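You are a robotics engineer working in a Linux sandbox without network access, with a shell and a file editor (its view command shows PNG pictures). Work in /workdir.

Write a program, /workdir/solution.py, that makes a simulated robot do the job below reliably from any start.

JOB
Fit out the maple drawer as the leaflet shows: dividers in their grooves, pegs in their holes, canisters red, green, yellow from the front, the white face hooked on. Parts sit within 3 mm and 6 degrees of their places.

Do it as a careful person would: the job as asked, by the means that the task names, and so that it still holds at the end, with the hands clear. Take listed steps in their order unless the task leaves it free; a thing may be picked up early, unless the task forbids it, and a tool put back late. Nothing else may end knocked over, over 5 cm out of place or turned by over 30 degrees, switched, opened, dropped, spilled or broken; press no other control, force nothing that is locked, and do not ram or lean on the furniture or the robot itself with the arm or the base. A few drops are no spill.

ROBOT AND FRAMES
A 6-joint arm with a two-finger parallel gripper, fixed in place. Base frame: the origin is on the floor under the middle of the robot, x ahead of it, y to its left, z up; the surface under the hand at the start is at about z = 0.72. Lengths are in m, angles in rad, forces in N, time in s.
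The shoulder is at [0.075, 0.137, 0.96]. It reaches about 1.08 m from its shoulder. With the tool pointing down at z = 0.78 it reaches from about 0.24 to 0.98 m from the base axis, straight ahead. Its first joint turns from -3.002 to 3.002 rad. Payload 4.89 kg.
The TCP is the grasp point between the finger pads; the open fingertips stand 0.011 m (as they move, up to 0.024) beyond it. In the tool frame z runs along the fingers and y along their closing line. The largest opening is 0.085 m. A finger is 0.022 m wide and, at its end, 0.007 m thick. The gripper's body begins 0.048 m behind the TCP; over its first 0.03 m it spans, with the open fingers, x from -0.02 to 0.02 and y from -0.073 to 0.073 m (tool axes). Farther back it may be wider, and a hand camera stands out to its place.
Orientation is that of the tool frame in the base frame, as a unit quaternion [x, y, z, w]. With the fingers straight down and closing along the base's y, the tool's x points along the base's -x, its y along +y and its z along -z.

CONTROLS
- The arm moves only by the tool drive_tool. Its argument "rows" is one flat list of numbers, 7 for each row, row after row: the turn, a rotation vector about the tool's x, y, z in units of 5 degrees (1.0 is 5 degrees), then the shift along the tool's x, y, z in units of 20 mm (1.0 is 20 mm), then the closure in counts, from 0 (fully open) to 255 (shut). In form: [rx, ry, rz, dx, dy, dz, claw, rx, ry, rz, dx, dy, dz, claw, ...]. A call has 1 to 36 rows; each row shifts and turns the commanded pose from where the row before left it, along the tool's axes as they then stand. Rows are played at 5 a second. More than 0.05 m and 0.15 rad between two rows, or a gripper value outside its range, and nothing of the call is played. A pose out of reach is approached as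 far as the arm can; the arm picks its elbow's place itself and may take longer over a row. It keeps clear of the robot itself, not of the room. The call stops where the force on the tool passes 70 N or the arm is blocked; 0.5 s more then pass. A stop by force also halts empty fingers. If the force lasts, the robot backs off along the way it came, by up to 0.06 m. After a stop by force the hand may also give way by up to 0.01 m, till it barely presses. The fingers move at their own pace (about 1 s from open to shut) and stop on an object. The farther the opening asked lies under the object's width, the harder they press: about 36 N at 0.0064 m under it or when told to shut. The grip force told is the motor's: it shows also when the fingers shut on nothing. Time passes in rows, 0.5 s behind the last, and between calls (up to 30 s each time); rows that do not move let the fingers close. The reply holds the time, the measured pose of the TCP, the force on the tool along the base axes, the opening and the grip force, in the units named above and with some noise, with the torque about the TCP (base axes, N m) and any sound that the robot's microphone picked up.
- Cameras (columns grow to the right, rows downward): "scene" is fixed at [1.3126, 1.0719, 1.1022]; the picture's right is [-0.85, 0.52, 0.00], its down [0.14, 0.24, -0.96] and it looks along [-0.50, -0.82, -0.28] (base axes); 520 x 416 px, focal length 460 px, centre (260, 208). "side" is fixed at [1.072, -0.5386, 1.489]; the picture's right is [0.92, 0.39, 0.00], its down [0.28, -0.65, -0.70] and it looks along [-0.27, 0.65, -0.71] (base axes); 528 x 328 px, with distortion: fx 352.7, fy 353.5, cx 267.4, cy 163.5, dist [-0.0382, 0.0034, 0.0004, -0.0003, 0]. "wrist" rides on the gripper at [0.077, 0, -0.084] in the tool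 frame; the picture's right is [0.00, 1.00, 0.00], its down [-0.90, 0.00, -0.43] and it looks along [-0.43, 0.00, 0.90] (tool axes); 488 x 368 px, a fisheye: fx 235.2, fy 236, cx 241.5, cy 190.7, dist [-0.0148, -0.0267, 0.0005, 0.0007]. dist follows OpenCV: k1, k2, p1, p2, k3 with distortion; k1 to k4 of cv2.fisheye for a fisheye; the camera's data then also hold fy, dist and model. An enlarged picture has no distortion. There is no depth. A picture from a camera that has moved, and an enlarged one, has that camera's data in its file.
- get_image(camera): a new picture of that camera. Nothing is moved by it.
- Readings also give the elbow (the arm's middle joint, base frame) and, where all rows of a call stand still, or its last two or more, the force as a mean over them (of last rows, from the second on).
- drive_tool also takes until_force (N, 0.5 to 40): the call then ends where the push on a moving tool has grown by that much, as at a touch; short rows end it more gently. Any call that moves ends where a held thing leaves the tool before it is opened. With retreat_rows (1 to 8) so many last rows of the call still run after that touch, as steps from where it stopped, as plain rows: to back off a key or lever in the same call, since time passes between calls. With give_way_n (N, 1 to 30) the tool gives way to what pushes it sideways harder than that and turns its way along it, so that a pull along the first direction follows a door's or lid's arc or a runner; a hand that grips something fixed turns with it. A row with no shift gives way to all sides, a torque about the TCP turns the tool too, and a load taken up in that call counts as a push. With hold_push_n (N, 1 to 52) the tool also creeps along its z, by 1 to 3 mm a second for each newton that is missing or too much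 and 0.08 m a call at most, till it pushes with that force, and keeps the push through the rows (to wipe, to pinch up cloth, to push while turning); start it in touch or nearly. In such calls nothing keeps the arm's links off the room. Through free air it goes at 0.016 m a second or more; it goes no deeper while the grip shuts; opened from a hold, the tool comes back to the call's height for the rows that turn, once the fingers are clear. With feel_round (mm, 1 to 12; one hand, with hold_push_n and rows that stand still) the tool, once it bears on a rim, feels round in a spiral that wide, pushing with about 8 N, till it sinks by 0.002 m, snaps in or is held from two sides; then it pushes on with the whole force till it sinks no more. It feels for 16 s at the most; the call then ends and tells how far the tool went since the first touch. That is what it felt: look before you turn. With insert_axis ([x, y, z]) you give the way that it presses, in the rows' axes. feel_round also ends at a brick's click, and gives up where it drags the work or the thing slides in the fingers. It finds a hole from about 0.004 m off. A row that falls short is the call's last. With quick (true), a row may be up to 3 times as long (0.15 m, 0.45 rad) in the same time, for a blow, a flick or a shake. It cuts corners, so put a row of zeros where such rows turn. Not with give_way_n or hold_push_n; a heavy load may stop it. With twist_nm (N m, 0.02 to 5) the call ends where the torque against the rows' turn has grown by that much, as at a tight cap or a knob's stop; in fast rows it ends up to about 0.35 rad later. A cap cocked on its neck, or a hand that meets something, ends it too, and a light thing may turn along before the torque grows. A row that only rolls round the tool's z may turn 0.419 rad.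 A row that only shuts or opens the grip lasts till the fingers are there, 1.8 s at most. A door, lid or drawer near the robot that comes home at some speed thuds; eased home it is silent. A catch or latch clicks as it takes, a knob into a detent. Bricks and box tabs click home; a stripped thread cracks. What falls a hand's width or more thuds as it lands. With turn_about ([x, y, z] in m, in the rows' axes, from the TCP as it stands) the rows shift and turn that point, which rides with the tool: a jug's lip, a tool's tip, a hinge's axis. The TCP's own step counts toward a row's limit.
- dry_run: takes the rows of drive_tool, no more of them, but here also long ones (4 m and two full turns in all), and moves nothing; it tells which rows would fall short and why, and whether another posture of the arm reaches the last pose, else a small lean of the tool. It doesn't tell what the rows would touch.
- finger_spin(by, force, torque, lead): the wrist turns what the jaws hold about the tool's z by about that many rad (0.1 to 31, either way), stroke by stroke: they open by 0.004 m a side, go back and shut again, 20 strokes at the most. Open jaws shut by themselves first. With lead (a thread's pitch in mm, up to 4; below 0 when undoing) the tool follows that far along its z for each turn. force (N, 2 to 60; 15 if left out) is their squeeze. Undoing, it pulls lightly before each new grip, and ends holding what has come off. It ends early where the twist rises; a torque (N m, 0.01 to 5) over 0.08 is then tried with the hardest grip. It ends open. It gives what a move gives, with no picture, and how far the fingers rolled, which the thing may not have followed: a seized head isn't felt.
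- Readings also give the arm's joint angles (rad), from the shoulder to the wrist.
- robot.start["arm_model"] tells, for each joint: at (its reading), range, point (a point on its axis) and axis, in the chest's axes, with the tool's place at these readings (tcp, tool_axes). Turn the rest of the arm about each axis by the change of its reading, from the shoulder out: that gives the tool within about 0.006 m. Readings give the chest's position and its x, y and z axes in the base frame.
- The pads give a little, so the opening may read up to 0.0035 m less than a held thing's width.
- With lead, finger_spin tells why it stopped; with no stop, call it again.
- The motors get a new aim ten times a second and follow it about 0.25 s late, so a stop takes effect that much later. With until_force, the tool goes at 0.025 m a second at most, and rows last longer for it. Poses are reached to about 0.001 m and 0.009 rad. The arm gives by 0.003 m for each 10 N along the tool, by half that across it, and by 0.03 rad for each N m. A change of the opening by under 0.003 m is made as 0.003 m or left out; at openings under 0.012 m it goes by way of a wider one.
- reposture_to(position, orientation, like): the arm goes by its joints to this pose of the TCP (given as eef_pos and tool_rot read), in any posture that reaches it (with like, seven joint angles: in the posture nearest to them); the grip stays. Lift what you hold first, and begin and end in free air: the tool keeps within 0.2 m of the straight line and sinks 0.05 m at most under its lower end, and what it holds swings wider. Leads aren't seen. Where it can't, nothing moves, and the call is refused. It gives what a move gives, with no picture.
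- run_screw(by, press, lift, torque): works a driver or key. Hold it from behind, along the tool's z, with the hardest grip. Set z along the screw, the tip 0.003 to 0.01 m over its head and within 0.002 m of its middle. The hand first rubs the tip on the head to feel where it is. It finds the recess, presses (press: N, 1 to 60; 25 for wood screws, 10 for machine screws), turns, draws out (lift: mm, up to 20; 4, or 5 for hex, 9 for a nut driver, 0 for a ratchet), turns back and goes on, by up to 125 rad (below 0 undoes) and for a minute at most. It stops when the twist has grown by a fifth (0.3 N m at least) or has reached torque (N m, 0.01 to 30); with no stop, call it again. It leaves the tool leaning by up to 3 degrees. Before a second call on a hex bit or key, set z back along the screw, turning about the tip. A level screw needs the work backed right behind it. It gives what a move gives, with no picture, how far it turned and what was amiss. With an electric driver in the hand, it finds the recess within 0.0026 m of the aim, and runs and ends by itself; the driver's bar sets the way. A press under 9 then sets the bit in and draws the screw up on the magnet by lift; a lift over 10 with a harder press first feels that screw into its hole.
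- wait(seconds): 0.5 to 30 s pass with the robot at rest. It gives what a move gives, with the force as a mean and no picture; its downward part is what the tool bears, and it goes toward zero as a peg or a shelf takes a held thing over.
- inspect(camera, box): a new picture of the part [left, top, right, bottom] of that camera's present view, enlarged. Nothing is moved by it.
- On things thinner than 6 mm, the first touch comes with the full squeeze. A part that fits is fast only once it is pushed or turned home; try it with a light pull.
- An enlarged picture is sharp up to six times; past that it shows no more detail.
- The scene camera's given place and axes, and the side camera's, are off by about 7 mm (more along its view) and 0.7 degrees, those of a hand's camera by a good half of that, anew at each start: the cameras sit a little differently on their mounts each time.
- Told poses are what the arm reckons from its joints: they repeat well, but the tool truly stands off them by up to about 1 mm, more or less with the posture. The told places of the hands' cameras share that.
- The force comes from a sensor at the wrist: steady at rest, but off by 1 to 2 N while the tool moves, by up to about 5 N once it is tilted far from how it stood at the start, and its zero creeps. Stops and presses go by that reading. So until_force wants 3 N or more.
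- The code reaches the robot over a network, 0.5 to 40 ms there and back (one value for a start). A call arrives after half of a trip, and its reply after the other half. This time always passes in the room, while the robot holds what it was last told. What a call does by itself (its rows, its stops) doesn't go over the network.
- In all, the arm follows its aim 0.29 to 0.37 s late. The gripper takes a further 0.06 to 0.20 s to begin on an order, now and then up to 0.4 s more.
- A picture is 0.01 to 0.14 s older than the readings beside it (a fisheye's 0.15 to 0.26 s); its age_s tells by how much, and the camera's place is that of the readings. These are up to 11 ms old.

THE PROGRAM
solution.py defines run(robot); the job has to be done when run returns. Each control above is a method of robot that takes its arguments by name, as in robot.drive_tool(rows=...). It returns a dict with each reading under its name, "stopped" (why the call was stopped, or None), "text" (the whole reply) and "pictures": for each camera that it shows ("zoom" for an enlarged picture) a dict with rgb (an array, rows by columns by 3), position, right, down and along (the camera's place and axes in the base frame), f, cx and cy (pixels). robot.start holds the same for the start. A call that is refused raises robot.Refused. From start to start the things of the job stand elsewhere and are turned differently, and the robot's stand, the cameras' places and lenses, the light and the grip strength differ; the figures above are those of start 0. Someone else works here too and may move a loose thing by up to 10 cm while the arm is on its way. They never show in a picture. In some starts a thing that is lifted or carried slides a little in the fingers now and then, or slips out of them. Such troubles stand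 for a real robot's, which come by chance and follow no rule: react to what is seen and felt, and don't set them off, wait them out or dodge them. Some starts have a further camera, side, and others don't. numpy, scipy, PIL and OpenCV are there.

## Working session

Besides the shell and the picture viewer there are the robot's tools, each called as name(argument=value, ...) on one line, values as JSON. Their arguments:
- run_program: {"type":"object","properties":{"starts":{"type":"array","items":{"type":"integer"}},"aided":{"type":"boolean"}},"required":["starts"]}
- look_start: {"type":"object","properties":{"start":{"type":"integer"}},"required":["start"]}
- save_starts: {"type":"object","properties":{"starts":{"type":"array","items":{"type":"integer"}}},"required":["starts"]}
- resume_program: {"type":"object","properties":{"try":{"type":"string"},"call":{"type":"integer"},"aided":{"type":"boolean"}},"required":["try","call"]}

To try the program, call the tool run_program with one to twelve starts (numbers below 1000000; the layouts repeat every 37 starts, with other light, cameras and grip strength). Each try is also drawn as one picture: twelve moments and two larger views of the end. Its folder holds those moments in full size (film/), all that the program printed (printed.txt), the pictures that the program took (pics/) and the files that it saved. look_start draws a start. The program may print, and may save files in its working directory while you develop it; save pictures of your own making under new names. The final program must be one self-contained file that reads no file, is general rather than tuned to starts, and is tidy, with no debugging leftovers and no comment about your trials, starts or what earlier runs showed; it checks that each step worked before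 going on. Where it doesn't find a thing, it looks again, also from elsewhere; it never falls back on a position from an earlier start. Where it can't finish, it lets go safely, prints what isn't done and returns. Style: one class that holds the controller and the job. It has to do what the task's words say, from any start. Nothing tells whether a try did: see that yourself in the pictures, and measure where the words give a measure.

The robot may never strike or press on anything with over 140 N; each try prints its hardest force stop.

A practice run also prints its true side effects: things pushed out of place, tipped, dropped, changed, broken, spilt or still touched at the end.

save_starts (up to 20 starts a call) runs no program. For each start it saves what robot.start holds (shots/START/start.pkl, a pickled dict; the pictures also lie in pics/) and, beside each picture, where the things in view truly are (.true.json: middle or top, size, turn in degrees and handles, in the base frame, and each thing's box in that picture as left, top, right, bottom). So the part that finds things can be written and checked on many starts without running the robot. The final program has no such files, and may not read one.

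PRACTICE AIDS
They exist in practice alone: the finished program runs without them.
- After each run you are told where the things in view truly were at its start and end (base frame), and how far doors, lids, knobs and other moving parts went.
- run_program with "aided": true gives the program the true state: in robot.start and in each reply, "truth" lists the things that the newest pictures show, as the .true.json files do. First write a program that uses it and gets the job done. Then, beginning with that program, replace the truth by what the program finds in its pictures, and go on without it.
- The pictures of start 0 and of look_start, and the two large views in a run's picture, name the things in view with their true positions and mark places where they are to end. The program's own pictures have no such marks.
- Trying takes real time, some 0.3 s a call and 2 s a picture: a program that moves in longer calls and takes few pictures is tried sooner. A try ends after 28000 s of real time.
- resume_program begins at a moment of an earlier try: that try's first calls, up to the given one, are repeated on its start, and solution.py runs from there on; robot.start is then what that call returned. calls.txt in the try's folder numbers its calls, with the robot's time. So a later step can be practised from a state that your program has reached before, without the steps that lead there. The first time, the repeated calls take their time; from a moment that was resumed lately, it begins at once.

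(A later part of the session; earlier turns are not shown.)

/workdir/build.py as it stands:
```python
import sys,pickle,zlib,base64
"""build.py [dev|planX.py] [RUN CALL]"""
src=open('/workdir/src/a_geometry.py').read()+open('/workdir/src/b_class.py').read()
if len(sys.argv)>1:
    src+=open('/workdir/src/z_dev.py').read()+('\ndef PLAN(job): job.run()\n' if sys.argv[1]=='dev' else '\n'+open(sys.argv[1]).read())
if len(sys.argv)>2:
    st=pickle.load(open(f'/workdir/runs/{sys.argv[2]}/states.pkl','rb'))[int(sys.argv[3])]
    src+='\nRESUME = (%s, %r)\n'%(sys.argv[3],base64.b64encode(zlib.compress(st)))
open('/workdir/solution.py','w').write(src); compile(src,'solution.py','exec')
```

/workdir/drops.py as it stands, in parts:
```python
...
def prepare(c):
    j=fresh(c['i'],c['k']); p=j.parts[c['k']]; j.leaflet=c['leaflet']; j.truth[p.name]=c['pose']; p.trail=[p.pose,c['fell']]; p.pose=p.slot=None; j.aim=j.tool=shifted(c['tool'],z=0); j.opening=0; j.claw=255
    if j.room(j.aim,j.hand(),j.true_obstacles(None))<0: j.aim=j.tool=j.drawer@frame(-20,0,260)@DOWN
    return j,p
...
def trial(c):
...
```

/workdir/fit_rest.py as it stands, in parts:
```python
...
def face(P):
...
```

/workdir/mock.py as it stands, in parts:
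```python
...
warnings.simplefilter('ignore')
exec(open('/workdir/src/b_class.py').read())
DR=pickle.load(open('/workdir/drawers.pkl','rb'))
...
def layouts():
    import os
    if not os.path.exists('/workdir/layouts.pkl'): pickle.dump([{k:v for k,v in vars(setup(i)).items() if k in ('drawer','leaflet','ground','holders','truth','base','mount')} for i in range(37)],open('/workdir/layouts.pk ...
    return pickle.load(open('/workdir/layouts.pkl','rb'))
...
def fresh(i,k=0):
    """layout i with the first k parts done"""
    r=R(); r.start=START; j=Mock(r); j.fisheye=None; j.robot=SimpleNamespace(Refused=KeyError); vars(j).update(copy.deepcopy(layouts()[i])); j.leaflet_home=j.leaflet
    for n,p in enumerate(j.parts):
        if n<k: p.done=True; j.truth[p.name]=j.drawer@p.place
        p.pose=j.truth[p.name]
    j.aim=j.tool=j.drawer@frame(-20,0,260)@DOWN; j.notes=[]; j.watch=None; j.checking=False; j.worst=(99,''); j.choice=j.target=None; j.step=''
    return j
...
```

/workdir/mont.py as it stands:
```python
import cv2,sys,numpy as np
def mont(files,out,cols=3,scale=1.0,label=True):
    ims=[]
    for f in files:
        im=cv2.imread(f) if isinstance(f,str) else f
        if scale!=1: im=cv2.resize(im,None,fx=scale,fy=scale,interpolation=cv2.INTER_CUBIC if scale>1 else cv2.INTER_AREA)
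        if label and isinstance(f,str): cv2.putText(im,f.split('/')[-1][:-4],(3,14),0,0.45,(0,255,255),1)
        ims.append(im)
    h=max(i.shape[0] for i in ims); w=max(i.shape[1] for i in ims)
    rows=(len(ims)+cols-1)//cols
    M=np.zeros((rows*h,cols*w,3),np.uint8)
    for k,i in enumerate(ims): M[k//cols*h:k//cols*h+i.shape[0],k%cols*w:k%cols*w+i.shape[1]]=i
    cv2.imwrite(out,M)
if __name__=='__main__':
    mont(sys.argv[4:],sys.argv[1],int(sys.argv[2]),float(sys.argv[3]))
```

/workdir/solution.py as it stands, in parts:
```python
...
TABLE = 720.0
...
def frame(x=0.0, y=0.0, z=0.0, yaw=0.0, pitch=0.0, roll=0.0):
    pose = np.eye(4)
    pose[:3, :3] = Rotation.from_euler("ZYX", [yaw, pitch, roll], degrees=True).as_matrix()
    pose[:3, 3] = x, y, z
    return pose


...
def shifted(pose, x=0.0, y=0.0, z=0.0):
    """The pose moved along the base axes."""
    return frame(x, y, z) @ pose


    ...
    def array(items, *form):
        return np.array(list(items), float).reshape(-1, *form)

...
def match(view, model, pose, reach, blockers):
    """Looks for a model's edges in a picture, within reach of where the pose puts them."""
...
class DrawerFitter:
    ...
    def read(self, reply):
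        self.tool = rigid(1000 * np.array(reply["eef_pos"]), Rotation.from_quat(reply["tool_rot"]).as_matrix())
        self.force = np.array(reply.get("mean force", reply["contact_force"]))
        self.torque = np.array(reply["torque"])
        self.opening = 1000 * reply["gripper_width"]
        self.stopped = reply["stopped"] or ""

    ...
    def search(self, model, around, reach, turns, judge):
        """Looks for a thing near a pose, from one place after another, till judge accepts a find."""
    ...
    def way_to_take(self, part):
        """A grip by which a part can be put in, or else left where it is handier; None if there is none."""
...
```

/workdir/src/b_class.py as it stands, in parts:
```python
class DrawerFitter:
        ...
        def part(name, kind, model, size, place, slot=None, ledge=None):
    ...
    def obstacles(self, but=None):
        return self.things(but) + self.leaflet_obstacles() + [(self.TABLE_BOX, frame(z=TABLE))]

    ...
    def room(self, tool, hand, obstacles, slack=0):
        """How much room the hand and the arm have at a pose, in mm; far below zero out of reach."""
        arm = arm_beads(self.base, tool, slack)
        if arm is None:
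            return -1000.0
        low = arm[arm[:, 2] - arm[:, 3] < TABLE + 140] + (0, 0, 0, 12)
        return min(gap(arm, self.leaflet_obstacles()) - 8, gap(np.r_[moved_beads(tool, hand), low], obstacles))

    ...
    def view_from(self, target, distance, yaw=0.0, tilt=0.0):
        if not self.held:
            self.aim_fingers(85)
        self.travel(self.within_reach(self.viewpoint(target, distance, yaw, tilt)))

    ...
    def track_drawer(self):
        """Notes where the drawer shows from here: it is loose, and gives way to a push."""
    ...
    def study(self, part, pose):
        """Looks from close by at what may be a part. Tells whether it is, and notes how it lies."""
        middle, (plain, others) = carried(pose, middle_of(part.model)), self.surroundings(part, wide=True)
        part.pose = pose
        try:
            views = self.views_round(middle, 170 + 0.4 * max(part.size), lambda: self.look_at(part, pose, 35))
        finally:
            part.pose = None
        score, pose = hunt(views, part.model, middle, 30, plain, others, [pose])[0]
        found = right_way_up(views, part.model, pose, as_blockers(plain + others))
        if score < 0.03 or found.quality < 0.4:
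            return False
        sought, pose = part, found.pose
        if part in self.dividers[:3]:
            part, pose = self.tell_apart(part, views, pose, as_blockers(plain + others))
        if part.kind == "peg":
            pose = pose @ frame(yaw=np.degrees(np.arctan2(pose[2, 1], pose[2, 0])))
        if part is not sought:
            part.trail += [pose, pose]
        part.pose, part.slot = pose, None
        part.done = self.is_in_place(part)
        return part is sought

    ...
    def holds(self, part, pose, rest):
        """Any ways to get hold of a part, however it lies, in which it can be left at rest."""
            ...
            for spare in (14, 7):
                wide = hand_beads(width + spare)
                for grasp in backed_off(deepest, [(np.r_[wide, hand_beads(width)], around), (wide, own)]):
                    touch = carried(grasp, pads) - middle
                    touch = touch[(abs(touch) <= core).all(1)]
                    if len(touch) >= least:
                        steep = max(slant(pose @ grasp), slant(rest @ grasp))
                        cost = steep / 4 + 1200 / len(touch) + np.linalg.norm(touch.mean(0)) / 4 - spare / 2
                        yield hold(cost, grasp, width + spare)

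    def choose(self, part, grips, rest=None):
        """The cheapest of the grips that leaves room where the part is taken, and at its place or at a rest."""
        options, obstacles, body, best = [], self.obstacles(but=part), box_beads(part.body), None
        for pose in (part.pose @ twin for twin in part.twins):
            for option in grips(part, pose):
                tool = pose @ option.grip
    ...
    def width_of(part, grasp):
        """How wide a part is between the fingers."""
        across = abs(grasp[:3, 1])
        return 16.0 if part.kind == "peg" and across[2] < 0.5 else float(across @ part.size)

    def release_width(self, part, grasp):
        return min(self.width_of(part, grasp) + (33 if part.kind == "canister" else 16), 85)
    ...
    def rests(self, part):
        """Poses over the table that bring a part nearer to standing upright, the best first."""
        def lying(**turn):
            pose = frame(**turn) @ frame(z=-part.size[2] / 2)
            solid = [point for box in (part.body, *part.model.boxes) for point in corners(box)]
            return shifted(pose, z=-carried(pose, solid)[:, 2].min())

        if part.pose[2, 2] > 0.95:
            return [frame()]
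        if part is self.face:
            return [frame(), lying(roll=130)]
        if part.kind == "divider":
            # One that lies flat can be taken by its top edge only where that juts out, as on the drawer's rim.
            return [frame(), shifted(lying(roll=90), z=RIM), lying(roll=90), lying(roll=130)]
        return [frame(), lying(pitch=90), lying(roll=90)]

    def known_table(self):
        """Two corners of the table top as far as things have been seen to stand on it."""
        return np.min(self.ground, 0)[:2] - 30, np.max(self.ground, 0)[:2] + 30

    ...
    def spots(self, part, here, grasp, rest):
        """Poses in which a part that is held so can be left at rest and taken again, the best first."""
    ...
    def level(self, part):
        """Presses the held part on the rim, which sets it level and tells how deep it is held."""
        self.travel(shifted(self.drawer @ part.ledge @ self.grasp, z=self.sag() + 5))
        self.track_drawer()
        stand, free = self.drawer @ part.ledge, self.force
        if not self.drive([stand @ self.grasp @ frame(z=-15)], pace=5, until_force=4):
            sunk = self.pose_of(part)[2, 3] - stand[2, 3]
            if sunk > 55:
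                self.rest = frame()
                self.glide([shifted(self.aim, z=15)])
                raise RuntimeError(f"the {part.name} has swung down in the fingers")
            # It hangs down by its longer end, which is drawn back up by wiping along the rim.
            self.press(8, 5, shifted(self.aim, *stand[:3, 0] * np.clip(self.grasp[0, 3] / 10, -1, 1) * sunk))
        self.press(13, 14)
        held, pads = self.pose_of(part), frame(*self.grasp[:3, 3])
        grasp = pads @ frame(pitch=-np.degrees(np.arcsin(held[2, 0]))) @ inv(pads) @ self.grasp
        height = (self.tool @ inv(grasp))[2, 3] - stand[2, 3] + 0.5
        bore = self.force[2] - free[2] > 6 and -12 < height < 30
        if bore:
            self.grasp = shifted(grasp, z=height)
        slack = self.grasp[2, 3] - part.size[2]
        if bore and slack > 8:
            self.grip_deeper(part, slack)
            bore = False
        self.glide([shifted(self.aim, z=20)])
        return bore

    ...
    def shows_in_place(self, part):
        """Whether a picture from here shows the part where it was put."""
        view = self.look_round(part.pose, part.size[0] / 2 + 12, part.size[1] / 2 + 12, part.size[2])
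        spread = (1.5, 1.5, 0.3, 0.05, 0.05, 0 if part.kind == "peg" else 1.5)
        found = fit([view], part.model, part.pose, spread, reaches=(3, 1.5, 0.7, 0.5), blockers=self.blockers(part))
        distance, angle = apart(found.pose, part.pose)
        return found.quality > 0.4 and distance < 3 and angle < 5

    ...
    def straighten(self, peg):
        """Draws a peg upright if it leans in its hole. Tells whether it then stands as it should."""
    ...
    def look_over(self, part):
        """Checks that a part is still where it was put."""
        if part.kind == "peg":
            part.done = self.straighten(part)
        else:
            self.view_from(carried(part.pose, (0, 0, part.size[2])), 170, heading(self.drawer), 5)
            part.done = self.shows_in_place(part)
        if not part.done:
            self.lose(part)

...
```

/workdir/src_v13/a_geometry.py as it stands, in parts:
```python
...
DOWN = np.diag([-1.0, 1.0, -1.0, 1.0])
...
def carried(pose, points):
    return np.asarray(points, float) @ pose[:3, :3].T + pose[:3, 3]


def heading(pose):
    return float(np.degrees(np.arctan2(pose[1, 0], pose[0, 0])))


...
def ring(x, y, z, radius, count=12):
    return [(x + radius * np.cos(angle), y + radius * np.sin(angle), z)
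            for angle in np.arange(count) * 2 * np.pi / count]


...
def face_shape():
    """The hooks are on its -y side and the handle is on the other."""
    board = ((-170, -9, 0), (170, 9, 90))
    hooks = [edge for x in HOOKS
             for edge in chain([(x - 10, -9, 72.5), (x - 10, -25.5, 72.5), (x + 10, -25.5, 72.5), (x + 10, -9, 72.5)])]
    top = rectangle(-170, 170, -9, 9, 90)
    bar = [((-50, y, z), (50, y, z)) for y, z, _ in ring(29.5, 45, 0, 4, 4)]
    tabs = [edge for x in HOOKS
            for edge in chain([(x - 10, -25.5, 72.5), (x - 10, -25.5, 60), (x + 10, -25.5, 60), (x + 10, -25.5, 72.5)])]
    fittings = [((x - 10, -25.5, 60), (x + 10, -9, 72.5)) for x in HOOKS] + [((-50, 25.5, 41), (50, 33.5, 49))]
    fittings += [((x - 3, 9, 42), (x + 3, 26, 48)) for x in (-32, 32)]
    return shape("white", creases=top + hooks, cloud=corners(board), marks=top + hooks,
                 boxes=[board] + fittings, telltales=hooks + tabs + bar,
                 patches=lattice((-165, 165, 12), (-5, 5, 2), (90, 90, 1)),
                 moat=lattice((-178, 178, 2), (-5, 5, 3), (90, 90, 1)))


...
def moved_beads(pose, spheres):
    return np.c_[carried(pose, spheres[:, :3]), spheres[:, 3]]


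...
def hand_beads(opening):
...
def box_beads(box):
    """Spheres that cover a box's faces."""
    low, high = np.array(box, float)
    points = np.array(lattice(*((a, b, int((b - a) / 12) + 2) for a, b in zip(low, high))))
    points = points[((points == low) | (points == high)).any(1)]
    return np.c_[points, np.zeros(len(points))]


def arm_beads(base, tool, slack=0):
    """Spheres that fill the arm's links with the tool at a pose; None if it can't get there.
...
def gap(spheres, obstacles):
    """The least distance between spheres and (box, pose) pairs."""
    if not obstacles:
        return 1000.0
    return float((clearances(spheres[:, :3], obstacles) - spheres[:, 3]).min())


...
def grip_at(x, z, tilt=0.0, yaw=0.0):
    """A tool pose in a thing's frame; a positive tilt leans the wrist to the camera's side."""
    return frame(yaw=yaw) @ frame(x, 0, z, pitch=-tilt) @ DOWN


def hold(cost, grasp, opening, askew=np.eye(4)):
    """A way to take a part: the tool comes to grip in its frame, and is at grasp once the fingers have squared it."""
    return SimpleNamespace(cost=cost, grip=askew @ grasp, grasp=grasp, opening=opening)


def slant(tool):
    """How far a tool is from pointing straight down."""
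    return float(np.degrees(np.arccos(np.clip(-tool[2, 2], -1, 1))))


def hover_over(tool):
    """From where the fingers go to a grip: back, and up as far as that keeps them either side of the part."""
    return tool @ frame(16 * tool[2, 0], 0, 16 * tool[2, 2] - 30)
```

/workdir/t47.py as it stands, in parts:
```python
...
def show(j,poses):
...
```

```bash
cd /workdir && export OMP_NUM_THREADS=1 OPENBLAS_NUM_THREADS=1 && timeout 550 python3 drops.py face 2>&1 | cut -c1-330
```

```text
13 FAIL white face (163 0 30) ax(0.00 -0.86 0.51) row 22/26 worst 25 look ! there is no way to grip the white face 1s
27 FAIL white face (150 -2 37) ax(-0.00 -0.71 -0.70) row 17/25 worst 82 look ! there is no way to grip the white face 1s
55 FAIL white face (163 -0 30) ax(0.00 -0.86 0.51) row 20/25 worst 53 look ! there is no way to grip the white face 1s
125 FAIL white face (177 -10 30) ax(0.00 -0.86 0.51) row 22/26 worst 25 look ! there is no way to grip the white face 1s
181 FAIL white face (183 -1 33) ax(-0.00 -1.00 -0.00) row 20/26 worst 77 look ! there is no way to grip the white face 0s
139 ok white face (29 193 96) ax(0.36 -0.93 -0.00) row 10/26 worst 0 put drag [35. 61.]|leaflet [ -40. -200.]|hold c60 s64 o25|set [-251.  208.   20.] up0.3|drag [-68. -18.]|take c75 s55 o45 12s
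314 FAIL white face (163 -0 30) ax(0.00 -0.86 0.51) row 23/26 worst 23 look ! there is no way to grip the white face 1s
209 FAIL white face (33 243 62) ax(0.11 -0.85 -0.52) row 7/26 worst 85 look TIMEOUT ['fit_part', 'work_on', 'make_room', 'make_room', 'would_help', 'way_to_take'] 39s
398 FAIL white face (162 -2 30) ax(-0.00 -0.86 0.51) row 20/26 worst 49 look ! there is no way to grip the white face 1s
461 FAIL white face (163 1 30) ax(-0.00 -0.86 0.51) row 21/25 worst 26 look ! there is no way to grip the white face 1s
468 FAIL white face (180 7 30) ax(-0.00 -0.86 0.51) row 20/26 worst 68 look ! there is no way to grip the white face 1s
482 FAIL white face (199 -3 30) ax(-0.00 -0.86 -0.51) row 18/25 worst 76 look ! there is no way to grip the white face 1s
384 ok white face (-42 43 86) ax(-0.01 1.00 0.01) row 11/25 worst 0 put drag [-17.  30.]|drag [-25. -25.]|drag [ -0. -35.]|drag [-13.   8.]|drag [-25.  25.]|drag [-55.  95.]|drag [  0. 110.]|drag [-55.  95.]|drag [-61.  35.]|drag [-4. 15.]|take c72 s47 o53 26s
559 FAIL white face (163 2 30) ax(0.00 -0.86 0.51) row 22/27 worst 53 look ! there is no way to grip the white face 1s
538 ok white face (-34 26 92) ax(-0.10 0.99 -0.02) row 14/27 worst 0 put drag [-35.   0.]|drag [13. -8.]|drag [-7. 13.]|drag [-4. 14.]|drag [-25. -25.]|drag [34. -9.]|drag [ 0. 70.]|drag [ 11. -11.]|drag [-35.   0.]|drag [-30. -17.]|drag [ -8. -13.]|hold c52 s63 o32|set [-232.  387.   20.] up0.3|drag [ 28s
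ok 68 of 80 mean 3s FAILED: 13 27 55 125 181 314 209 398 461 468 482 559
```

View /workdir/runs/052_start96/film/11_2749s.png

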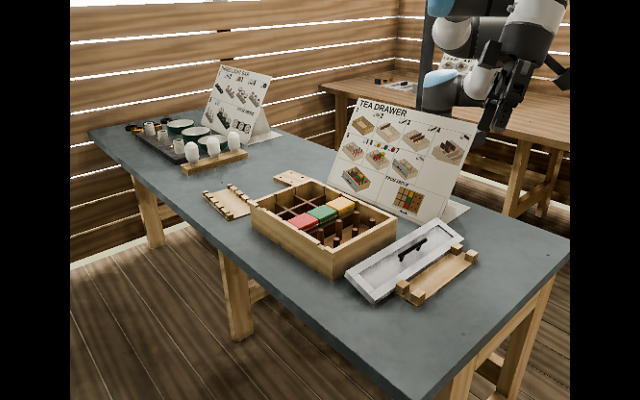

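```bash
cd /workdir && for d in runs/0[2-5]*_start*; do f=$d/dev.txt; [ -f $f ] || continue; if grep -q "^RESUME = (" $d/solution.py 2>/dev/null; then continue; fi; python3 - $f <<'E'
import sys,re
L=open(sys.argv[1]).read().split('\n'); last=None; step=''
for i,l in enumerate(L):
    if l.startswith('> '): step=l[2:].split()[0]
    if l.startswith('  took'):
        m=[re.search(r't([\d.]+) .*?\[([^\]]*)\]',x) for x in L[i-3:i] if x.startswith('  #')]; last=m[-1] if m else None
    if 'slipped out' in l and not l.startswith(' '):
        p=[x for x in L[i-3:i] if x.startswith('  #')][-1]; m=re.search(r't([\d.]+) (\d+)r.*?\[([^\]]*)\]',p); r=re.search(r'in row (\d+)',p)
        if last:
            a=[float(v) for v in last.group(2).split()]; b=[float(v) for v in m.group(3).split()]
            print(sys.argv[1].split('/')[1],l.split(':')[0][:16],step,'dt%.1f'%(float(m.group(1))-float(last.group(1))),'row',r and r.group(1),'/',m.group(2),'d',[round(y-x) for x,y in zip(a,b)])
E
done | awk '{print}' | cut -c1-100 | grep -i "face\|canis"
```

```text
023_start12 red canister check_place dt22.7 row 4 / 4 d [98, 788, -10]
024_start39 green canister put_in dt1.8 row 6 / 16 d [1, -106, 115]
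024_start40 white face check_place dt24.7 row 4 / 4 d [12, -110, 42]
024_start66 red canister put_in dt1.8 row 5 / 15 d [25, -73, 115]
024_start66 red canister put_in dt1.7 row 4 / 15 d [12, -35, 115]
024_start66 yellow canister check_place dt17.0 row 4 / 4 d [-126, -16, 14]
024_start72 yellow canister put_in dt2.9 row 11 / 18 d [-133, -242, 116]
024_start73 yellow canister put_in dt1.9 row 5 / 16 d [9, -57, 115]
025_start44 red canister put_in dt1.6 row 4 / 17 d [1, -7, 114]
030_start79 yellow canister put_in dt1.9 row 5 / 16 d [-29, -50, 100]
032_start83 yellow canister check_place dt17.7 row 3 / 3 d [-205, -12, 13]
032_start90 yellow canister put_in dt1.6 row 4 / 16 d [1, -25, 100]
034_start40 green canister put_in dt2.2 row 7 / 17 d [55, -107, 100]
034_start57 green canister check_place dt24.7 row 3 / 3 d [-111, -20, -4]
034_start57 white face check_place dt22.6 row 4 / 4 d [135, 160, 35]
046_start112 yellow canister put_in dt1.8 row 5 / 20 d [0, -53, 100]
052_start65 yellow canister put_in dt1.8 row 5 / 16 d [-4, -64, 100]
052_start94 yellow canister put_in dt1.7 row 5 / 15 d [-2, -54, 101]
052_start96 white face level dt1.9 row 7 / 16 d [48, -114, 61]
052_start98 red canister check_place dt22.3 row 3 / 3 d [144, 709, -10]
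052_start98 white face check_place dt24.2 row 4 / 4 d [-136, -109, 39]
```

```bash
cd /workdir && sed -n '15,34p;274,305p;468,630p;737,741p' src/a_geometry.py
```

```text
from scipy.spatial.transform import Rotation

inv = np.linalg.inv

TABLE = 720.0
DOWN = np.diag([-1.0, 1.0, -1.0, 1.0])

# The drawer. Its x points to the front and its y to the peg board.
RIM, FLOOR, BOARD = 78.0, 8.0, 20.0
LONG_GROOVES = (-92.65, -26.55, 36.35)
SHORT_GROOVES = (-34.0, 34.0)
HOLES = tuple(product((-62.0, 0.0, 62.0), (123.0, 69.0)))
HOOKS = (-122.0, 122.0)
CANISTER_PLACES = {"red": 66.0, "green": 0.0, "yellow": -66.0}

# By how much a thing's likeness to its colour exceeds that of the table or the drawer: unsure, and sure.
EXCESS = {"walnut": (0.015, 0.06), "red": (0.1, 0.3), "green": (0.06, 0.16), "yellow": (0.04, 0.14),
          "white": (0.06, 0.2)}




def likeness(colour, rgb):
    """A measure that is higher on a thing of that colour than on what is round it."""
    red, green, blue = np.moveaxis(rgb + 4.0, -1, 0)
    if colour == "walnut":
        return (np.log(red / green) - 0.3 * np.log(green / blue)) / 2
    if colour == "red":
        return (red - green) / (red + green)
    if colour == "green":
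        return (green - red) / (red + green)
    if colour == "yellow":
        return (green - blue) / (green + blue + 20) - 1.5 * abs(red - green) / (red + green + 20)
    return np.log(blue if colour == "white" else red + green) / 2


def coloured(colour, rgb):
    """How well each pixel has that colour, from 0 to 1."""
    warm, yellow = likeness("red", rgb), likeness("red", rgb[..., (1, 2, 0)])
    if colour == "walnut":
        return ramp(warm, 0.10, 0.17) * ramp(warm, 0.5, 0.4)
    if colour == "red":
        return ramp(warm, 0.30, 0.45)
    if colour == "green":
        return ramp(warm, -0.12, -0.22)
    if colour == "yellow":
        return ramp(yellow, 0.20, 0.32) * ramp(warm, 0.26, 0.18)
    bright = rgb.sum(-1) / np.median(rgb.sum(-1))
    if colour == "maple":
        return ramp(yellow, 0.02, 0.06) * ramp(bright, 0.9, 1.2)
    return ramp(abs(warm) + abs(yellow), 0.18, 0.10) * ramp(bright, 1.1, 1.4)



def render(view, solids):
    """For each pixel, the depth of the nearest of the (box, pose) pairs and a number for its side."""
    size = view.image.shape[:2]
    flat = (np.indices(size)[::-1].reshape(2, -1).T - view.centre) / view.focal
    rays = np.c_[flat, np.ones(len(flat))].T.astype(np.float32)
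    depth, sides = np.full(len(flat), 5000.0), np.full(len(flat), -1)
    for number, (box, pose) in enumerate(solids):
        local = (inv(pose) @ view.camera).astype(np.float32)
        ends = (np.array(box, np.float32) - local[:3, 3])[..., None] / (local[:3, :3] @ rays + 1e-9)
        entries = np.minimum(*ends)
        enter = entries.max(0)
        hit = (enter < np.maximum(*ends).min(0)) & (enter > 0) & (enter < depth)
        depth[hit], sides[hit] = enter[hit], 3 * number + entries[:, hit].argmax(0)
    return depth.reshape(size), sides.reshape(size)


def strange_colour(view, model, plain, others):
    """Votes from -1 to 1 on whether pixels have more of a thing's colour than the surface that should show there.

    There are none on the others, which may have that colour too.
    """
    hand = [(box, view.tool) for box in hand_boxes(view.opening)]
    depth, sides = render(view, plain + [(np.add(box, [[-2], [2]]), pose) for box, pose in others + hand])
    like, votes = cv2.GaussianBlur(likeness(model.colour, view.image), (0, 0), 1.0), np.zeros(depth.shape)
    for side in np.unique(sides[(sides >= 0) & (sides < 3 * len(plain))]):
        surface = sides == side
        votes[surface] = 2 * ramp(like[surface] - np.percentile(like[surface], 40), *EXCESS[model.colour]) - 1
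    return depth, votes


def skin(cloud, count, random):
    """Points spread evenly over a convex hull, and the outward normals there."""
    hull = ConvexHull(cloud)
    facets = cloud[hull.simplices]
    areas = np.linalg.norm(np.cross(facets[:, 1] - facets[:, 0], facets[:, 2] - facets[:, 0]), axis=1)
    drawn = random.choice(len(areas), 20 * count, p=areas / areas.sum())
    points = np.einsum("ni,nij->nj", random.dirichlet((1, 1, 1), len(drawn)), facets[drawn])
    chosen, distances = [], np.full(len(points), np.inf)
    for _ in range(count):
        chosen.append(distances.argmax())
        distances = np.minimum(distances, np.linalg.norm(points - points[chosen[-1]], axis=1))
    return points[chosen], hull.equations[drawn[chosen], :3]


def as_blockers(solids):
    return [(np.array([box], float), where) for box, where in solids]


def fit_freely(views, model, pose, blockers):
    """Fits a thing that may lie any way up."""
    extents, spread = np.ptp(model.cloud, axis=0), (8, 8, 8, 12, 12, 12)
    reaches = (12, 8, 5, 3, 2) if extents.max() > 250 else (5, 3, 2)
    pose = fit(views, model, pose, spread, reaches, blockers, pivot=pose @ frame(*middle_of(model))).pose
    pose = slide(views, model, pose, extents.argmax(), extents.max() / 7, blockers)
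    return fit(views, model, pose, spread, (2, 1.2, 0.7), blockers, pivot=pose @ frame(*middle_of(model)))


def telltales_shown(views, model, pose, blockers):
    """Above zero if the pictures show a thing's telltales where this pose puts them, below if they don't."""
    signs = shape(model.colour, creases=model.telltales, boxes=model.boxes)
    seen = [match(view, signs, pose, 1.0, blockers) for view in views if len(signs.creases)]
    seen = [hits for hits in seen if hits is not None]
    return sum(((hits.trust - 0.4) * hits.share).sum() for hits in seen) / (sum(hits.share.sum() for hits in seen) + 10)


def flips(model):
    """The turns about its middle that leave a thing with about the same outline."""
    centre, extents = frame(*middle_of(model)), np.ptp(model.cloud, axis=0)
    return [centre @ rigid((0, 0, 0), axes) @ inv(centre) for axes in Rotation.create_group("O").as_matrix()
            if (abs(axes) @ extents / extents).max() < 1.35]


def right_way_up(views, model, pose, blockers):
    """Of the poses that give a thing about the same outline, the fit that shows its telltales."""
    centre, extents = pose @ frame(*middle_of(model)), np.ptp(model.cloud, axis=0)

    def flipped(flip):
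        reaches = (2, 1.2, 0.7) if abs(abs(flip[:3, :3]) @ extents - extents).max() < 5 else (8, 5, 3, 2, 1.2, 0.7)
        return fit(views, model, pose @ flip, (2 * reaches[0],) * 6, reaches, blockers, centre)

    def support(found):
        return telltales_shown(views, model, found.pose, blockers) + found.quality + 0.04 * found.pose[2, 2]

    return max(map(flipped, flips(model)), key=support)


def hunt(views, model, around, reach, plain, others, guesses):
    """The likeliest poses of a thing that may lie any way up within reach of a point, best first.

    Poses are drawn at random where the pictures show its colour, and are then
    shaken and sifted till their outlines take in the most votes. The best of
    them, and the guesses, are fitted to the edges.
    """
    random = np.random.default_rng(0)
    maps = [(view, *strange_colour(view, model, plain, others)) for view in views]
    middle, half = middle_of(model), np.ptp(model.cloud, axis=0) / 2
    points, normals = skin(model.cloud - middle, 160, random)
    levers = np.sqrt(half @ half - half ** 2)

    def votes_at(spots):
        for view, depth, votes in maps:
            seen = carried(inv(view.camera), spots)
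            places = pixels(view, seen).round().astype(int)
            columns, rows = np.moveaxis(np.clip(places, 0, np.array(depth.shape[::-1]) - 1), -1, 0)
            shown = (columns == places[..., 0]) & (rows == places[..., 1]) & (seen[..., 2] < depth[rows, columns] + 3)
            yield view, votes[rows, columns] * shown

    def scores(centres, turns, number=None):
        axes = turns.as_matrix().transpose(0, 2, 1)
        spots, total = centres[:, None] + points[:number] @ axes, 0.0
        for view, votes in votes_at(spots):
            toward = turns.inv().apply(view.camera[:3, 3] - centres)
            facing = np.maximum(toward @ normals[:number].T / np.linalg.norm(toward, axis=1, keepdims=True), 0)
            total += 4 * (votes * facing).mean(1) / len(maps)
        return total - 0.02 * np.maximum(TABLE - 2 - spots[..., 2].min(1), 0)

    spots = random.uniform((-reach, -reach, 2), (reach, reach, 130), (300000, 3)) + (*around[:2], TABLE)
    odds = np.maximum(sum(votes for _, votes in votes_at(spots)), 0) ** 4 + 1e-9
    centres, turns = random.choice(spots, 20000, p=odds / odds.sum()), Rotation.random(20000, random)
    keep = np.argsort(-scores(centres, turns, 40))[:800]
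    centres, turns = centres[keep], turns[keep]
    best = scores(centres, turns)
    for step in np.geomspace(9, 1, 140):
        keep = np.argsort(-best)[:int(40 + 50 * step)]
        centres, turns, best = centres[keep], turns[keep], best[keep]
        shifts, spins = step * random.random((2, len(keep), 3)) ** 2 * random.choice((-1.5, 1.5), (2, len(keep), 3))
        moved, turned = centres + turns.apply(shifts * np.cbrt(half / 8)), turns * Rotation.from_rotvec(spins / levers)
        tried = scores(moved, turned)
        better = (tried > best)[:, None]
        centres, best = np.where(better, moved, centres), np.maximum(tried, best)
        turns = Rotation.from_quat(np.where(better, turned.as_quat(), turns.as_quat()))
    poses, extents = [], np.einsum("nij,j,nkj->nik", turns.as_matrix(), half, turns.as_matrix())
    while len(poses) < 6 and best.max() > 0:
        first = best.argmax()
        poses.append(rigid(centres[first], turns[first].as_matrix()) @ frame(*-middle))
        best[np.linalg.norm(centres - centres[first], axis=1) + abs(extents - extents[first]).max((1, 2)) < 8] = 0
    blockers = as_blockers(plain + others)
    fits = [fit_freely(views, model, pose, blockers) for pose in poses + guesses]
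    best = scores(np.array([carried(found.pose, middle) for found in fits]),
                  Rotation.from_matrix([found.pose[:3, :3] for found in fits]))
    if model.colour == "white":
        # White hardly stands out from a light table, so the telltales count as well.
        best += [max(0, *(telltales_shown(views, model, found.pose @ flip, blockers) for flip in flips(model)))
                 for found in fits]
    return sorted(((float(score * found.quality), found.pose) for score, found in zip(best, fits)),
                  key=lambda item: -item[0])


def peg_top(view, point, reach):
    """How clearly a picture shows a peg's top within reach of a point at its height, and the shift to it."""
    axis = np.arange(-reach, reach + 0.1, 0.5)
    shifts, votes = np.stack(np.broadcast_arrays(axis[None], axis[:, None], 0), -1), []
    pink = cv2.GaussianBlur(np.log(view.image + 6) @ np.float32((1, -2, 1)), (0, 0), 1.0)
    for way in np.array(ring(0, 0, 0, 1, 16)):
        inside, outside = (sample(pink, pixels(view, carried(inv(view.camera), point + shifts + radius * way)))
                           for radius in (5, 9))
        votes.append(np.clip((inside - outside) / 0.08, -1, 1))
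    scores = cv2.GaussianBlur(np.mean(votes, 0), (0, 0), 1.0)
    return float(scores.max()), shifts.reshape(-1, 3)[scores.argmax(), :2]




def hover_over(tool):
    """From where the fingers go to a grip: back, and up as far as that keeps them either side of the part."""
    return tool @ frame(16 * tool[2, 0], 0, 16 * tool[2, 2] - 30)
```

```bash
cd /workdir && cat pv.py; cat devlib.py | head -60; cat planR.py | head -30
```

```text
"""pv.py RUN n... : raw pictures of a dev run"""
import pickle,sys,cv2
from mont import mont
LOG,PICS=pickle.load(open(f'runs/{sys.argv[1]}/log.pkl','rb'))
ims=[]
for n in sys.argv[2:]:
    im=cv2.resize(cv2.imdecode(PICS[int(n)],1)[:,:,::-1],(400,400),interpolation=cv2.INTER_AREA); cv2.putText(im,n,(3,20),0,.7,(0,255,255),2); ims.append(im)
mont(ims,'view/a.png',min(len(ims),5))
import pickle,json,time,sys,cv2,numpy as np
exec(open('/workdir/src/a_geometry.py').read())
from mont import mont
np.set_printoptions(precision=2,suppress=True,linewidth=160)
MOUNT=rigid((77,0,-84),np.array([[0,1,0],[-.902,0,-.431],[-.431,0,.902]]).T)
def mkview(p,lens=np.eye(4),opening=85,mount=MOUNT):
    told=rigid(np.array(p['position'])*1000,np.column_stack([p['right'],p['down'],p['along']]))
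    return SimpleNamespace(image=cv2.GaussianBlur(p['rgb'].astype(np.float32),(0,0),.6),focal=p['f'],centre=np.array([p['cx'],p['cy']])-.5,camera=told@lens,tool=told@inv(mount),opening=opening)
def show(P): 
    e=Rotation.from_matrix(P[:3,:3]).as_euler('ZYX',degrees=True); return '(%.2f %.2f %.2f | %.2f %.2f %.2f)'%(*P[:3,3],*e)
def draw(view,items,k=1.5,im=None):
    """items: (model,pose,blockers)"""
    if im is None: im=cv2.resize(np.clip(view.image,0,255).astype(np.uint8)[:,:,::-1].copy(),None,fx=k,fy=k,interpolation=cv2.INTER_CUBIC)
    for model,pose,bl in items:
        h=match(view,model,pose,.5,bl) if len(model.cloud)+len(model.borders) else None
        if h is None:
            for a,b in pixels(view,carried(inv(view.camera)@pose,model.marks)): cv2.line(im,tuple(int(z) for z in (a+.5)*k),tuple(int(z) for z in (b+.5)*k),(0,255,255),1,cv2.LINE_AA)
            continue
        for a,b,c,s in zip(h.places,h.offsets,h.trust,h.scale): cv2.circle(im,tuple(int(round(z*8)) for z in (a+.5)*k-.5),9,(255,0,0) if c<.3 else (0,220,0) if abs(b)<max(1,.3*s) else (0,0,255),-1,cv2.LINE_AA,3)
    return im
def PLAN(job):
    todo = [p for p in job.parts if not p.done]
    for p in todo[:2 if todo[0] is job.dividers[0] else 1]:
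        if not p.done and not job.complete(p): break
```

```bash
cd /workdir && export OMP_NUM_THREADS=1 OPENBLAS_NUM_THREADS=1 && cat moved.py | head -30; cat > t51.py <<'E'
from mock import *
import glob,re,os
for d in sorted(glob.glob('runs/0[2-5]*_start*')):
    if not os.path.exists(d+'/dev.txt') or 'RESUME = (' in open(d+'/solution.py').read(): continue
    L=open(d+'/dev.txt').read().split('\n'); seen=set()
    for i,l in enumerate(L):
        m=re.match(r'> check_place (.*) t',l)
        if m and m.group(1) not in seen:
            seen.add(m.group(1)); r=next(x for x in L[i:] if x.startswith('  = '))
            v=r.split()[1]
            if v=='None' or float(v)>12:
                P=[x for x in L[i:i+60] if x.startswith('    fit') and m.group(1).split()[0] in x and float(x.split(' q')[1].split()[0])>.7]
                n=int(d.split('start')[1])%37; t=layouts()[n]['truth'].get(m.group(1))
                if P and t is not None:
                    p=np.array([float(x) for x in P[-1].split('(')[1].split('|')[0].split()]); dd=(p-t[:3,3])[:2]
                    print(d[5:],m.group(1),np.round(dd),round(np.hypot(*dd)),'r %.0f -> %.0f'%(np.hypot(t[0,3]-60,t[1,3]),np.hypot(p[0]-60,p[1])))
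                else: print(d[5:],m.group(1),v)
j=fresh(27,13); print(j.base)
for yaw in (0,15,30,45,60,75,90):
    best=None
    for r in range(1060,1115,4):
        j=fresh(27,13); p=j.parts[13]; j.leaflet=shifted(j.leaflet,y=-250); b=np.radians(39); p.pose=frame(60+r*np.cos(b),r*np.sin(b),TABLE,39+yaw)
        if j.way_to_take(p): best=r
    print(yaw,best)
E
python3 t51.py
```

```text
from mock import *
from multiprocessing import Pool
def prep(seed):
    rnd=np.random.default_rng(seed); i=int(rnd.integers(37)); k=11+int(rnd.choice(3,p=(.2,.3,.5))); j=fresh(i,k); p=j.parts[k]
    for _ in range(100):
        a,d=rnd.uniform(0,2*np.pi),rnd.uniform(40,100); P=shifted(p.pose,d*np.cos(a),d*np.sin(a))@frame(yaw=rnd.uniform(-20,20))
        if gap(moved_beads(P,box_beads(p.body)),j.things(but=p)+j.leaflet_obstacles())>12 and P[0,3]<1020 and P[1,3]<670: break
    p.trail=[p.pose]; j.truth[p.name]=P; j.note(p,P); return j,p,i,P
def trial(seed):
    j,p,i,P=prep(seed); j.checking=True; t=time.process_time(); ok=quiet(j,j.fit_part,p)
    return seed,ok,i,p.name,np.round(P[:2,3]),round(heading(P)),round(np.hypot(*(P[:2,3]-j.base[:2]))),j.worst,j.notes,time.process_time()-t
if __name__=='__main__':
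    with Pool(2) as P:
        res=[]
        for r in P.imap_unordered(trial,[int(a) for a in sys.argv[1:]] or range(150)):
            res.append(r)
            if not r[1] or r[7][0]<-3 or sys.argv[1:]: print(*r[:7],'%.0f'%r[7][0],'|'.join(r[8])[:150],'%.0fs'%r[9],flush=True)
    print(sum(r[1] for r in res),len(res),'max r ok',max(r[6] for r in res if r[1]))
020_start16 white face [ 167. -302.] 345 r 858 -> 895
023_start7 peg 4 None
024_start38 yellow canister [ 31. -46.] 55 r 1057 -> 1057
024_start39 green canister [85.  8.] 86 r 843 -> 921
024_start64 green canister [ 169. -349.] 388 r 830 -> 760
025_start46 green canister [ 107. -387.] 401 r 898 -> 791
026_start43 green canister [ 84. -37.] 92 r 719 -> 770
026_start43 yellow canister [-1. -1.] 1 r 988 -> 987
026_start54 peg 6 None
030_start72 first plain divider None
030_start74 green canister [ 123. -389.] 408 r 888 -> 790
034_start40 back short divider None
034_start40 front short divider None
034_start40 peg 1 None
034_start40 peg 2 None
034_start40 peg 4 None
034_start53 peg 4 None
034_start53 peg 5 None
052_start101 yellow canister [74. 56.] 93 r 1020 -> 1112
[ 60.    -0.11 959.9 ]
0 None
15 None
30 None
45 None
60 None
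75 None
90 None
```

```bash
cd /workdir && export OMP_NUM_THREADS=1 OPENBLAS_NUM_THREADS=1 && cat > t52.py <<'E'
from mock import *
for yaw in (0,15,30,45,60,75,90):
    best=[]
    for dy in (-2000,-400,-250):
      b0=None
      for r in range(1100,1040,-4):
        j=fresh(27,13); p=j.parts[13]; j.leaflet=shifted(j.leaflet,y=dy); b=np.radians(39); p.pose=frame(60+r*np.cos(b),r*np.sin(b),TABLE,39+yaw)
        if j.way_to_take(p): b0=r; break
      best.append(b0)
    print(yaw,best,flush=True)
E
timeout 500 python3 t52.py
```

```text
0 [1072, 1072, 1044]
15 [1072, 1072, 1044]
30 [1072, 1072, 1044]
45 [1068, 1068, None]
60 [1068, 1068, None]
75 [1072, 1072, 1044]
90 [1072, 1072, 1044]
```

```bash
cd /workdir && export OMP_NUM_THREADS=1 OPENBLAS_NUM_THREADS=1 && cat > t53.py <<'E'
from mock import *
j=fresh(27,13); b=np.radians(39)
for z in (779,785,800):
  for tilt in (47,51,56,60,64,68):
    row=[]
    for az in (-12,-6,0,6,12):
        best=0
        for turn in (0,180):
          for r in range(1100,1000,-1):
            tool=frame(60+r*np.cos(b),r*np.sin(b),z,39+az)@grip_at(0,0,tilt)@frame(yaw=turn)
            if arm_beads(j.base,tool) is not None: best=max(best,r+.1*(turn>0)); break
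        row.append(best)
    print(z,tilt,row)
E
python3 t53.py; grep -n "reach" /workdir/reach.py | head -3
```

```text
779 47 [1059.0, 1063.0, 1064.0, 1064.1, 1062.1]
779 51 [1063.0, 1066.0, 1068.0, 1068.1, 1066.1]
779 56 [1065.0, 1069.0, 1071.0, 1070.0, 1068.1]
779 60 [1065.0, 1069.0, 1071.0, 1070.0, 1068.1]
779 64 [1063.0, 1067.0, 1069.0, 1069.0, 1066.1]
779 68 [1059.0, 1064.0, 1066.0, 1065.0, 1062.0]
785 47 [1060.0, 1063.0, 1065.0, 1065.1, 1063.1]
785 51 [1064.0, 1067.0, 1069.0, 1069.1, 1067.1]
785 56 [1066.0, 1070.0, 1071.0, 1071.0, 1069.1]
785 60 [1066.0, 1070.0, 1072.0, 1071.0, 1069.1]
785 64 [1064.0, 1068.0, 1070.0, 1070.0, 1067.1]
785 68 [1060.0, 1065.0, 1067.0, 1066.0, 1064.0]
800 47 [1061.0, 1065.0, 1066.0, 1066.1, 1064.1]
800 51 [1065.0, 1069.0, 1071.0, 1070.1, 1069.1]
800 56 [1068.0, 1072.0, 1074.0, 1073.0, 1071.1]
800 60 [1068.0, 1072.0, 1074.0, 1074.0, 1072.1]
800 64 [1067.0, 1071.0, 1073.0, 1073.0, 1070.1]
800 68 [1064.0, 1068.0, 1070.0, 1070.0, 1067.0]
```

```bash
cd /workdir && export OMP_NUM_THREADS=1 OPENBLAS_NUM_THREADS=1 && python3 - <<'E'
def sub(p,*pairs):
    s=open(p).read()
    for a,b in pairs:
        assert s.count(a)==1,(s.count(a),a); s=s.replace(a,b)
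    open(p,'w').write(s)
sub('src/a_geometry.py',
('''CANISTER_PLACES = {"red": 66.0, "green": 0.0, "yellow": -66.0}
''','''CANISTER_PLACES = {"red": 66.0, "green": 0.0, "yellow": -66.0}

# The middle of the handle's bar, in the face.
HANDLE = (0.0, 29.5, 45.0)
'''),
("ring(29.5, 45, 0, 4, 4)]","ring(*HANDLE[1:], 0, 4, 4)]"))
sub('src/b_class.py',
('''                        yield hold(cost, grasp, width + spare)
''','''                        yield hold(cost, grasp, width + spare)
        if part is self.face:
            for roll, yaw in product(range(-120, -39, 10), (0, 180)):
                grasp = frame(*HANDLE, roll=roll) @ grip_at(0, 13, yaw=yaw)
                if slant(rest @ grasp) < 56:
                    yield hold(10 + slant(rest @ grasp) / 4, grasp, 22)
'''),
('''        across = abs(grasp[:3, 1])
        return''','''        across = abs(grasp[:3, 1])
        if part.kind == "face" and np.linalg.norm(carried(grasp, (0, 0, 13)) - HANDLE) < 8:
            return 8.0
        return'''),
("return [frame(), lying(roll=130)]\n        if part.kind","return [frame(), lying(roll=130), lying(roll=72)]\n        if part.kind"),
('''        if part.kind == "peg":
            part.done = self.straighten(part)
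        else:
            self.view_from(carried(part.pose, (0, 0, part.size[2])), 170, heading(self.drawer), 5)
            part.done = self.shows_in_place(part)
''','''        self.view_from(carried(part.pose, (0, 0, part.size[2])), 170, heading(self.drawer), 5)
        self.track_drawer()
        part.done = self.straighten(part) if part.kind == "peg" else self.shows_in_place(part)
'''),
('''                    self.rest = frame()
            if part.done:
                break
''','''                    self.rest = frame()
            else:
                if part.done:
                    break
'''))
E
cat > t54.py <<'E'
from drops import *
P=frame(758.28,434.68,728.62,1.53,-0.21,72.30)
c=dict(id=0,i=22,k=14,kind='face',row=0,rows=1,tool=frame(781,345,912)@DOWN,pose=P,leaflet=fresh(22).leaflet,fell=shifted(P,z=80))
print(trial(c))
E
python3 t54.py; grep -n "^def frame" -A6 src/a_geometry.py
```

```text
(0, False, (32.65361528193847, 'drag'), ['drag [ 8. 13.]', 'drag [25. 25.]', "TIMEOUT ['fit_part', 'work_on', 'make_room', 'make_room', 'would_help', 'way_to_take']"], 39.991940208, 'white face (-56 212 22) ax(0.00 0.95 0.30)', 0, 1)
38:def frame(x=0.0, y=0.0, z=0.0, yaw=0.0, pitch=0.0, roll=0.0):
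39-    pose = np.eye(4)
40-    pose[:3, :3] = Rotation.from_euler("ZYX", [yaw, pitch, roll], degrees=True).as_matrix()
41-    pose[:3, 3] = x, y, z
42-    return pose
43-
44-
```

```bash
cd /workdir && export OMP_NUM_THREADS=1 OPENBLAS_NUM_THREADS=1 && cat > t55.py <<'E'
from drops import *
P=frame(758.28,434.68,728.62,1.53,-0.21,72.30)
c=dict(id=0,i=22,k=14,kind='face',row=0,rows=1,tool=frame(781,345,912)@DOWN,pose=P,leaflet=fresh(22).leaflet,fell=shifted(P,z=80))
j,p=prepare(c); p.pose=P
obs=j.obstacles(but=p)
for rest in j.rests(p):
    t=time.process_time(); H=list(j.holds(p,P,rest)); print('rest',show(rest),len(H),time.process_time()-t)
    for h in H:
        if h.opening==22:
            tool=P@h.grip; print('  ',show(h.grip),'slant %.0f rest %.0f'%(slant(tool),slant(rest@h.grip)),'w',j.width_of(p,h.grasp),'room',[round(j.room(q,hand_beads(22),obs)) for q in (tool,hover_over(tool))], 'lift',round(gap(moved_beads(shifted(P,z=35),box_beads(p.body)),obs)), next(j.spots(p,P,h.grasp,rest),None) is not None)
print(j.known_table(), show(j.leaflet), show(j.drawer))
E
python3 t55.py
```

```text
rest (0.00 0.00 0.00 | 0.00 0.00 0.00) 4 0.0038508999999999904
   (0.00 39.46 53.36 | -180.00 0.00 -130.00) slant 22 rest 50 w 8.0 room [-4, 20] lift 3 True
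   (0.00 39.46 53.36 | 0.00 0.00 130.00) slant 22 rest 50 w 8.0 room [-4, 20] lift 3 True
   (0.00 37.86 54.96 | -180.00 0.00 -140.00) slant 32 rest 40 w 8.0 room [-14, 10] lift 3 True
   (0.00 37.86 54.96 | -0.00 0.00 140.00) slant 32 rest 40 w 8.0 room [-14, -1000] lift 3 True
rest (0.00 34.47 66.14 | 0.00 0.00 130.00) 10 0.003965999999999914
   (0.00 40.76 38.50 | 180.00 0.00 -60.00) slant 48 rest 10 w 8.0 room [-30, -1000] lift 3 False
   (0.00 40.76 38.50 | 0.00 0.00 60.00) slant 48 rest 10 w 8.0 room [-30, -1000] lift 3 False
   (0.00 41.72 40.55 | 180.00 0.00 -70.00) slant 38 rest 20 w 8.0 room [16, 20] lift 3 False
   (0.00 41.72 40.55 | 0.00 0.00 70.00) slant 38 rest 20 w 8.0 room [16, 20] lift 3 False
   (0.00 42.30 42.74 | 180.00 0.00 -80.00) slant 28 rest 30 w 8.0 room [17, 46] lift 3 False
   (0.00 42.30 42.74 | 0.00 0.00 80.00) slant 28 rest 30 w 8.0 room [17, 46] lift 3 False
   (0.00 42.50 45.00 | 180.00 0.00 -90.00) slant 18 rest 40 w 8.0 room [16, 52] lift 3 False
   (0.00 42.50 45.00 | 0.00 0.00 90.00) slant 18 rest 40 w 8.0 room [16, 52] lift 3 False
   (0.00 42.30 47.26 | -180.00 0.00 -100.00) slant 8 rest 50 w 8.0 room [16, 46] lift 3 False
   (0.00 42.30 47.26 | 0.00 0.00 100.00) slant 8 rest 50 w 8.0 room [16, 46] lift 3 False
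rest (0.00 42.80 8.56 | 0.00 0.00 72.00) 18 0.004357720000000009
   (0.00 40.76 38.50 | 180.00 0.00 -60.00) slant 48 rest 48 w 8.0 room [-30, -1000] lift 3 False
   (0.00 40.76 38.50 | 0.00 0.00 60.00) slant 48 rest 48 w 8.0 room [-30, -1000] lift 3 False
   (0.00 41.72 40.55 | 180.00 0.00 -70.00) slant 38 rest 38 w 8.0 room [16, 20] lift 3 False
   (0.00 41.72 40.55 | 0.00 0.00 70.00) slant 38 rest 38 w 8.0 room [16, 20] lift 3 False
   (0.00 42.30 42.74 | 180.00 0.00 -80.00) slant 28 rest 28 w 8.0 room [17, 46] lift 3 False
   (0.00 42.30 42.74 | 0.00 0.00 80.00) slant 28 rest 28 w 8.0 room [17, 46] lift 3 False
   (0.00 42.50 45.00 | 180.00 0.00 -90.00) slant 18 rest 18 w 8.0 room [16, 52] lift 3 False
   (0.00 42.50 45.00 | 0.00 0.00 90.00) slant 18 rest 18 w 8.0 room [16, 52] lift 3 False
   (0.00 42.30 47.26 | -180.00 0.00 -100.00) slant 8 rest 8 w 8.0 room [16, 46] lift 3 False
   (0.00 42.30 47.26 | 0.00 0.00 100.00) slant 8 rest 8 w 8.0 room [16, 46] lift 3 False
   (0.00 41.72 49.45 | -180.00 0.00 -110.00) slant 2 rest 2 w 8.0 room [16, 39] lift 3 False
   (0.00 41.72 49.45 | 0.00 0.00 110.00) slant 2 rest 2 w 8.0 room [16, 39] lift 3 False
   (0.00 40.76 51.50 | -180.00 0.00 -120.00) slant 12 rest 12 w 8.0 room [6, 31] lift 3 False
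   (0.00 40.76 51.50 | 0.00 0.00 120.00) slant 12 rest 12 w 8.0 room [6, 31] lift 3 False
   (0.00 39.46 53.36 | -180.00 0.00 -130.00) slant 22 rest 22 w 8.0 room [-4, 20] lift 3 False
   (0.00 39.46 53.36 | 0.00 0.00 130.00) slant 22 rest 22 w 8.0 room [-4, 20] lift 3 False
   (0.00 37.86 54.96 | -180.00 0.00 -140.00) slant 32 rest 32 w 8.0 room [-14, 10] lift 3 False
   (0.00 37.86 54.96 | -0.00 0.00 140.00) slant 32 rest 32 w 8.0 room [-14, -1000] lift 3 False
(array([ 400.51, -272.97]), array([992.77, 605.  ])) (495.11 161.81 720.00 | 0.75 0.00 0.00) (814.90 179.94 720.00 | -0.03 0.00 0.00)
```

```bash
cd /workdir && export OMP_NUM_THREADS=1 OPENBLAS_NUM_THREADS=1 && sed -i 's/if slant(rest @ grasp) < 56:/if slant(rest @ grasp) < 68:/; s/product(range(-120, -39, 10), (0, 180))/product(range(-120, -39, 5), (0, 180))/' src/b_class.py && python3 t55.py | head -12; python3 t54.py
```

```text
rest (0.00 0.00 0.00 | 0.00 0.00 0.00) 12 0.004606559999999982
   (0.00 41.28 50.49 | -180.00 0.00 -115.00) slant 7 rest 65 w 8.0 room [11, 36] lift 3 True
   (0.00 41.28 50.49 | 0.00 0.00 115.00) slant 7 rest 65 w 8.0 room [11, 36] lift 3 True
   (0.00 40.76 51.50 | -180.00 0.00 -120.00) slant 12 rest 60 w 8.0 room [6, 31] lift 3 True
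   (0.00 40.76 51.50 | 0.00 0.00 120.00) slant 12 rest 60 w 8.0 room [6, 31] lift 3 True
   (0.00 40.15 52.46 | -180.00 0.00 -125.00) slant 17 rest 55 w 8.0 room [1, 25] lift 3 True
   (0.00 40.15 52.46 | 0.00 0.00 125.00) slant 17 rest 55 w 8.0 room [1, 25] lift 3 True
   (0.00 39.46 53.36 | -180.00 0.00 -130.00) slant 22 rest 50 w 8.0 room [-4, 20] lift 3 True
   (0.00 39.46 53.36 | 0.00 0.00 130.00) slant 22 rest 50 w 8.0 room [-4, 20] lift 3 True
   (0.00 38.69 54.19 | -180.00 0.00 -135.00) slant 27 rest 45 w 8.0 room [-9, 15] lift 3 True
   (0.00 38.69 54.19 | 0.00 0.00 135.00) slant 27 rest 45 w 8.0 room [-9, -1000] lift 3 True
   (0.00 37.86 54.96 | -180.00 0.00 -140.00) slant 32 rest 40 w 8.0 room [-14, 10] lift 3 True
(0, True, (0.383410951976515, 'put'), ['hold c29 s7 o22', 'set [-194. -433.   45.] up1.0', 'take c18 s0 o40'], 2.584576929, 'white face (-56 212 22) ax(0.00 0.95 0.30)', 0, 1)
```

```bash
cd /workdir && python3 build.py planR.py 052_start96 301
```

```text
(no output)
```

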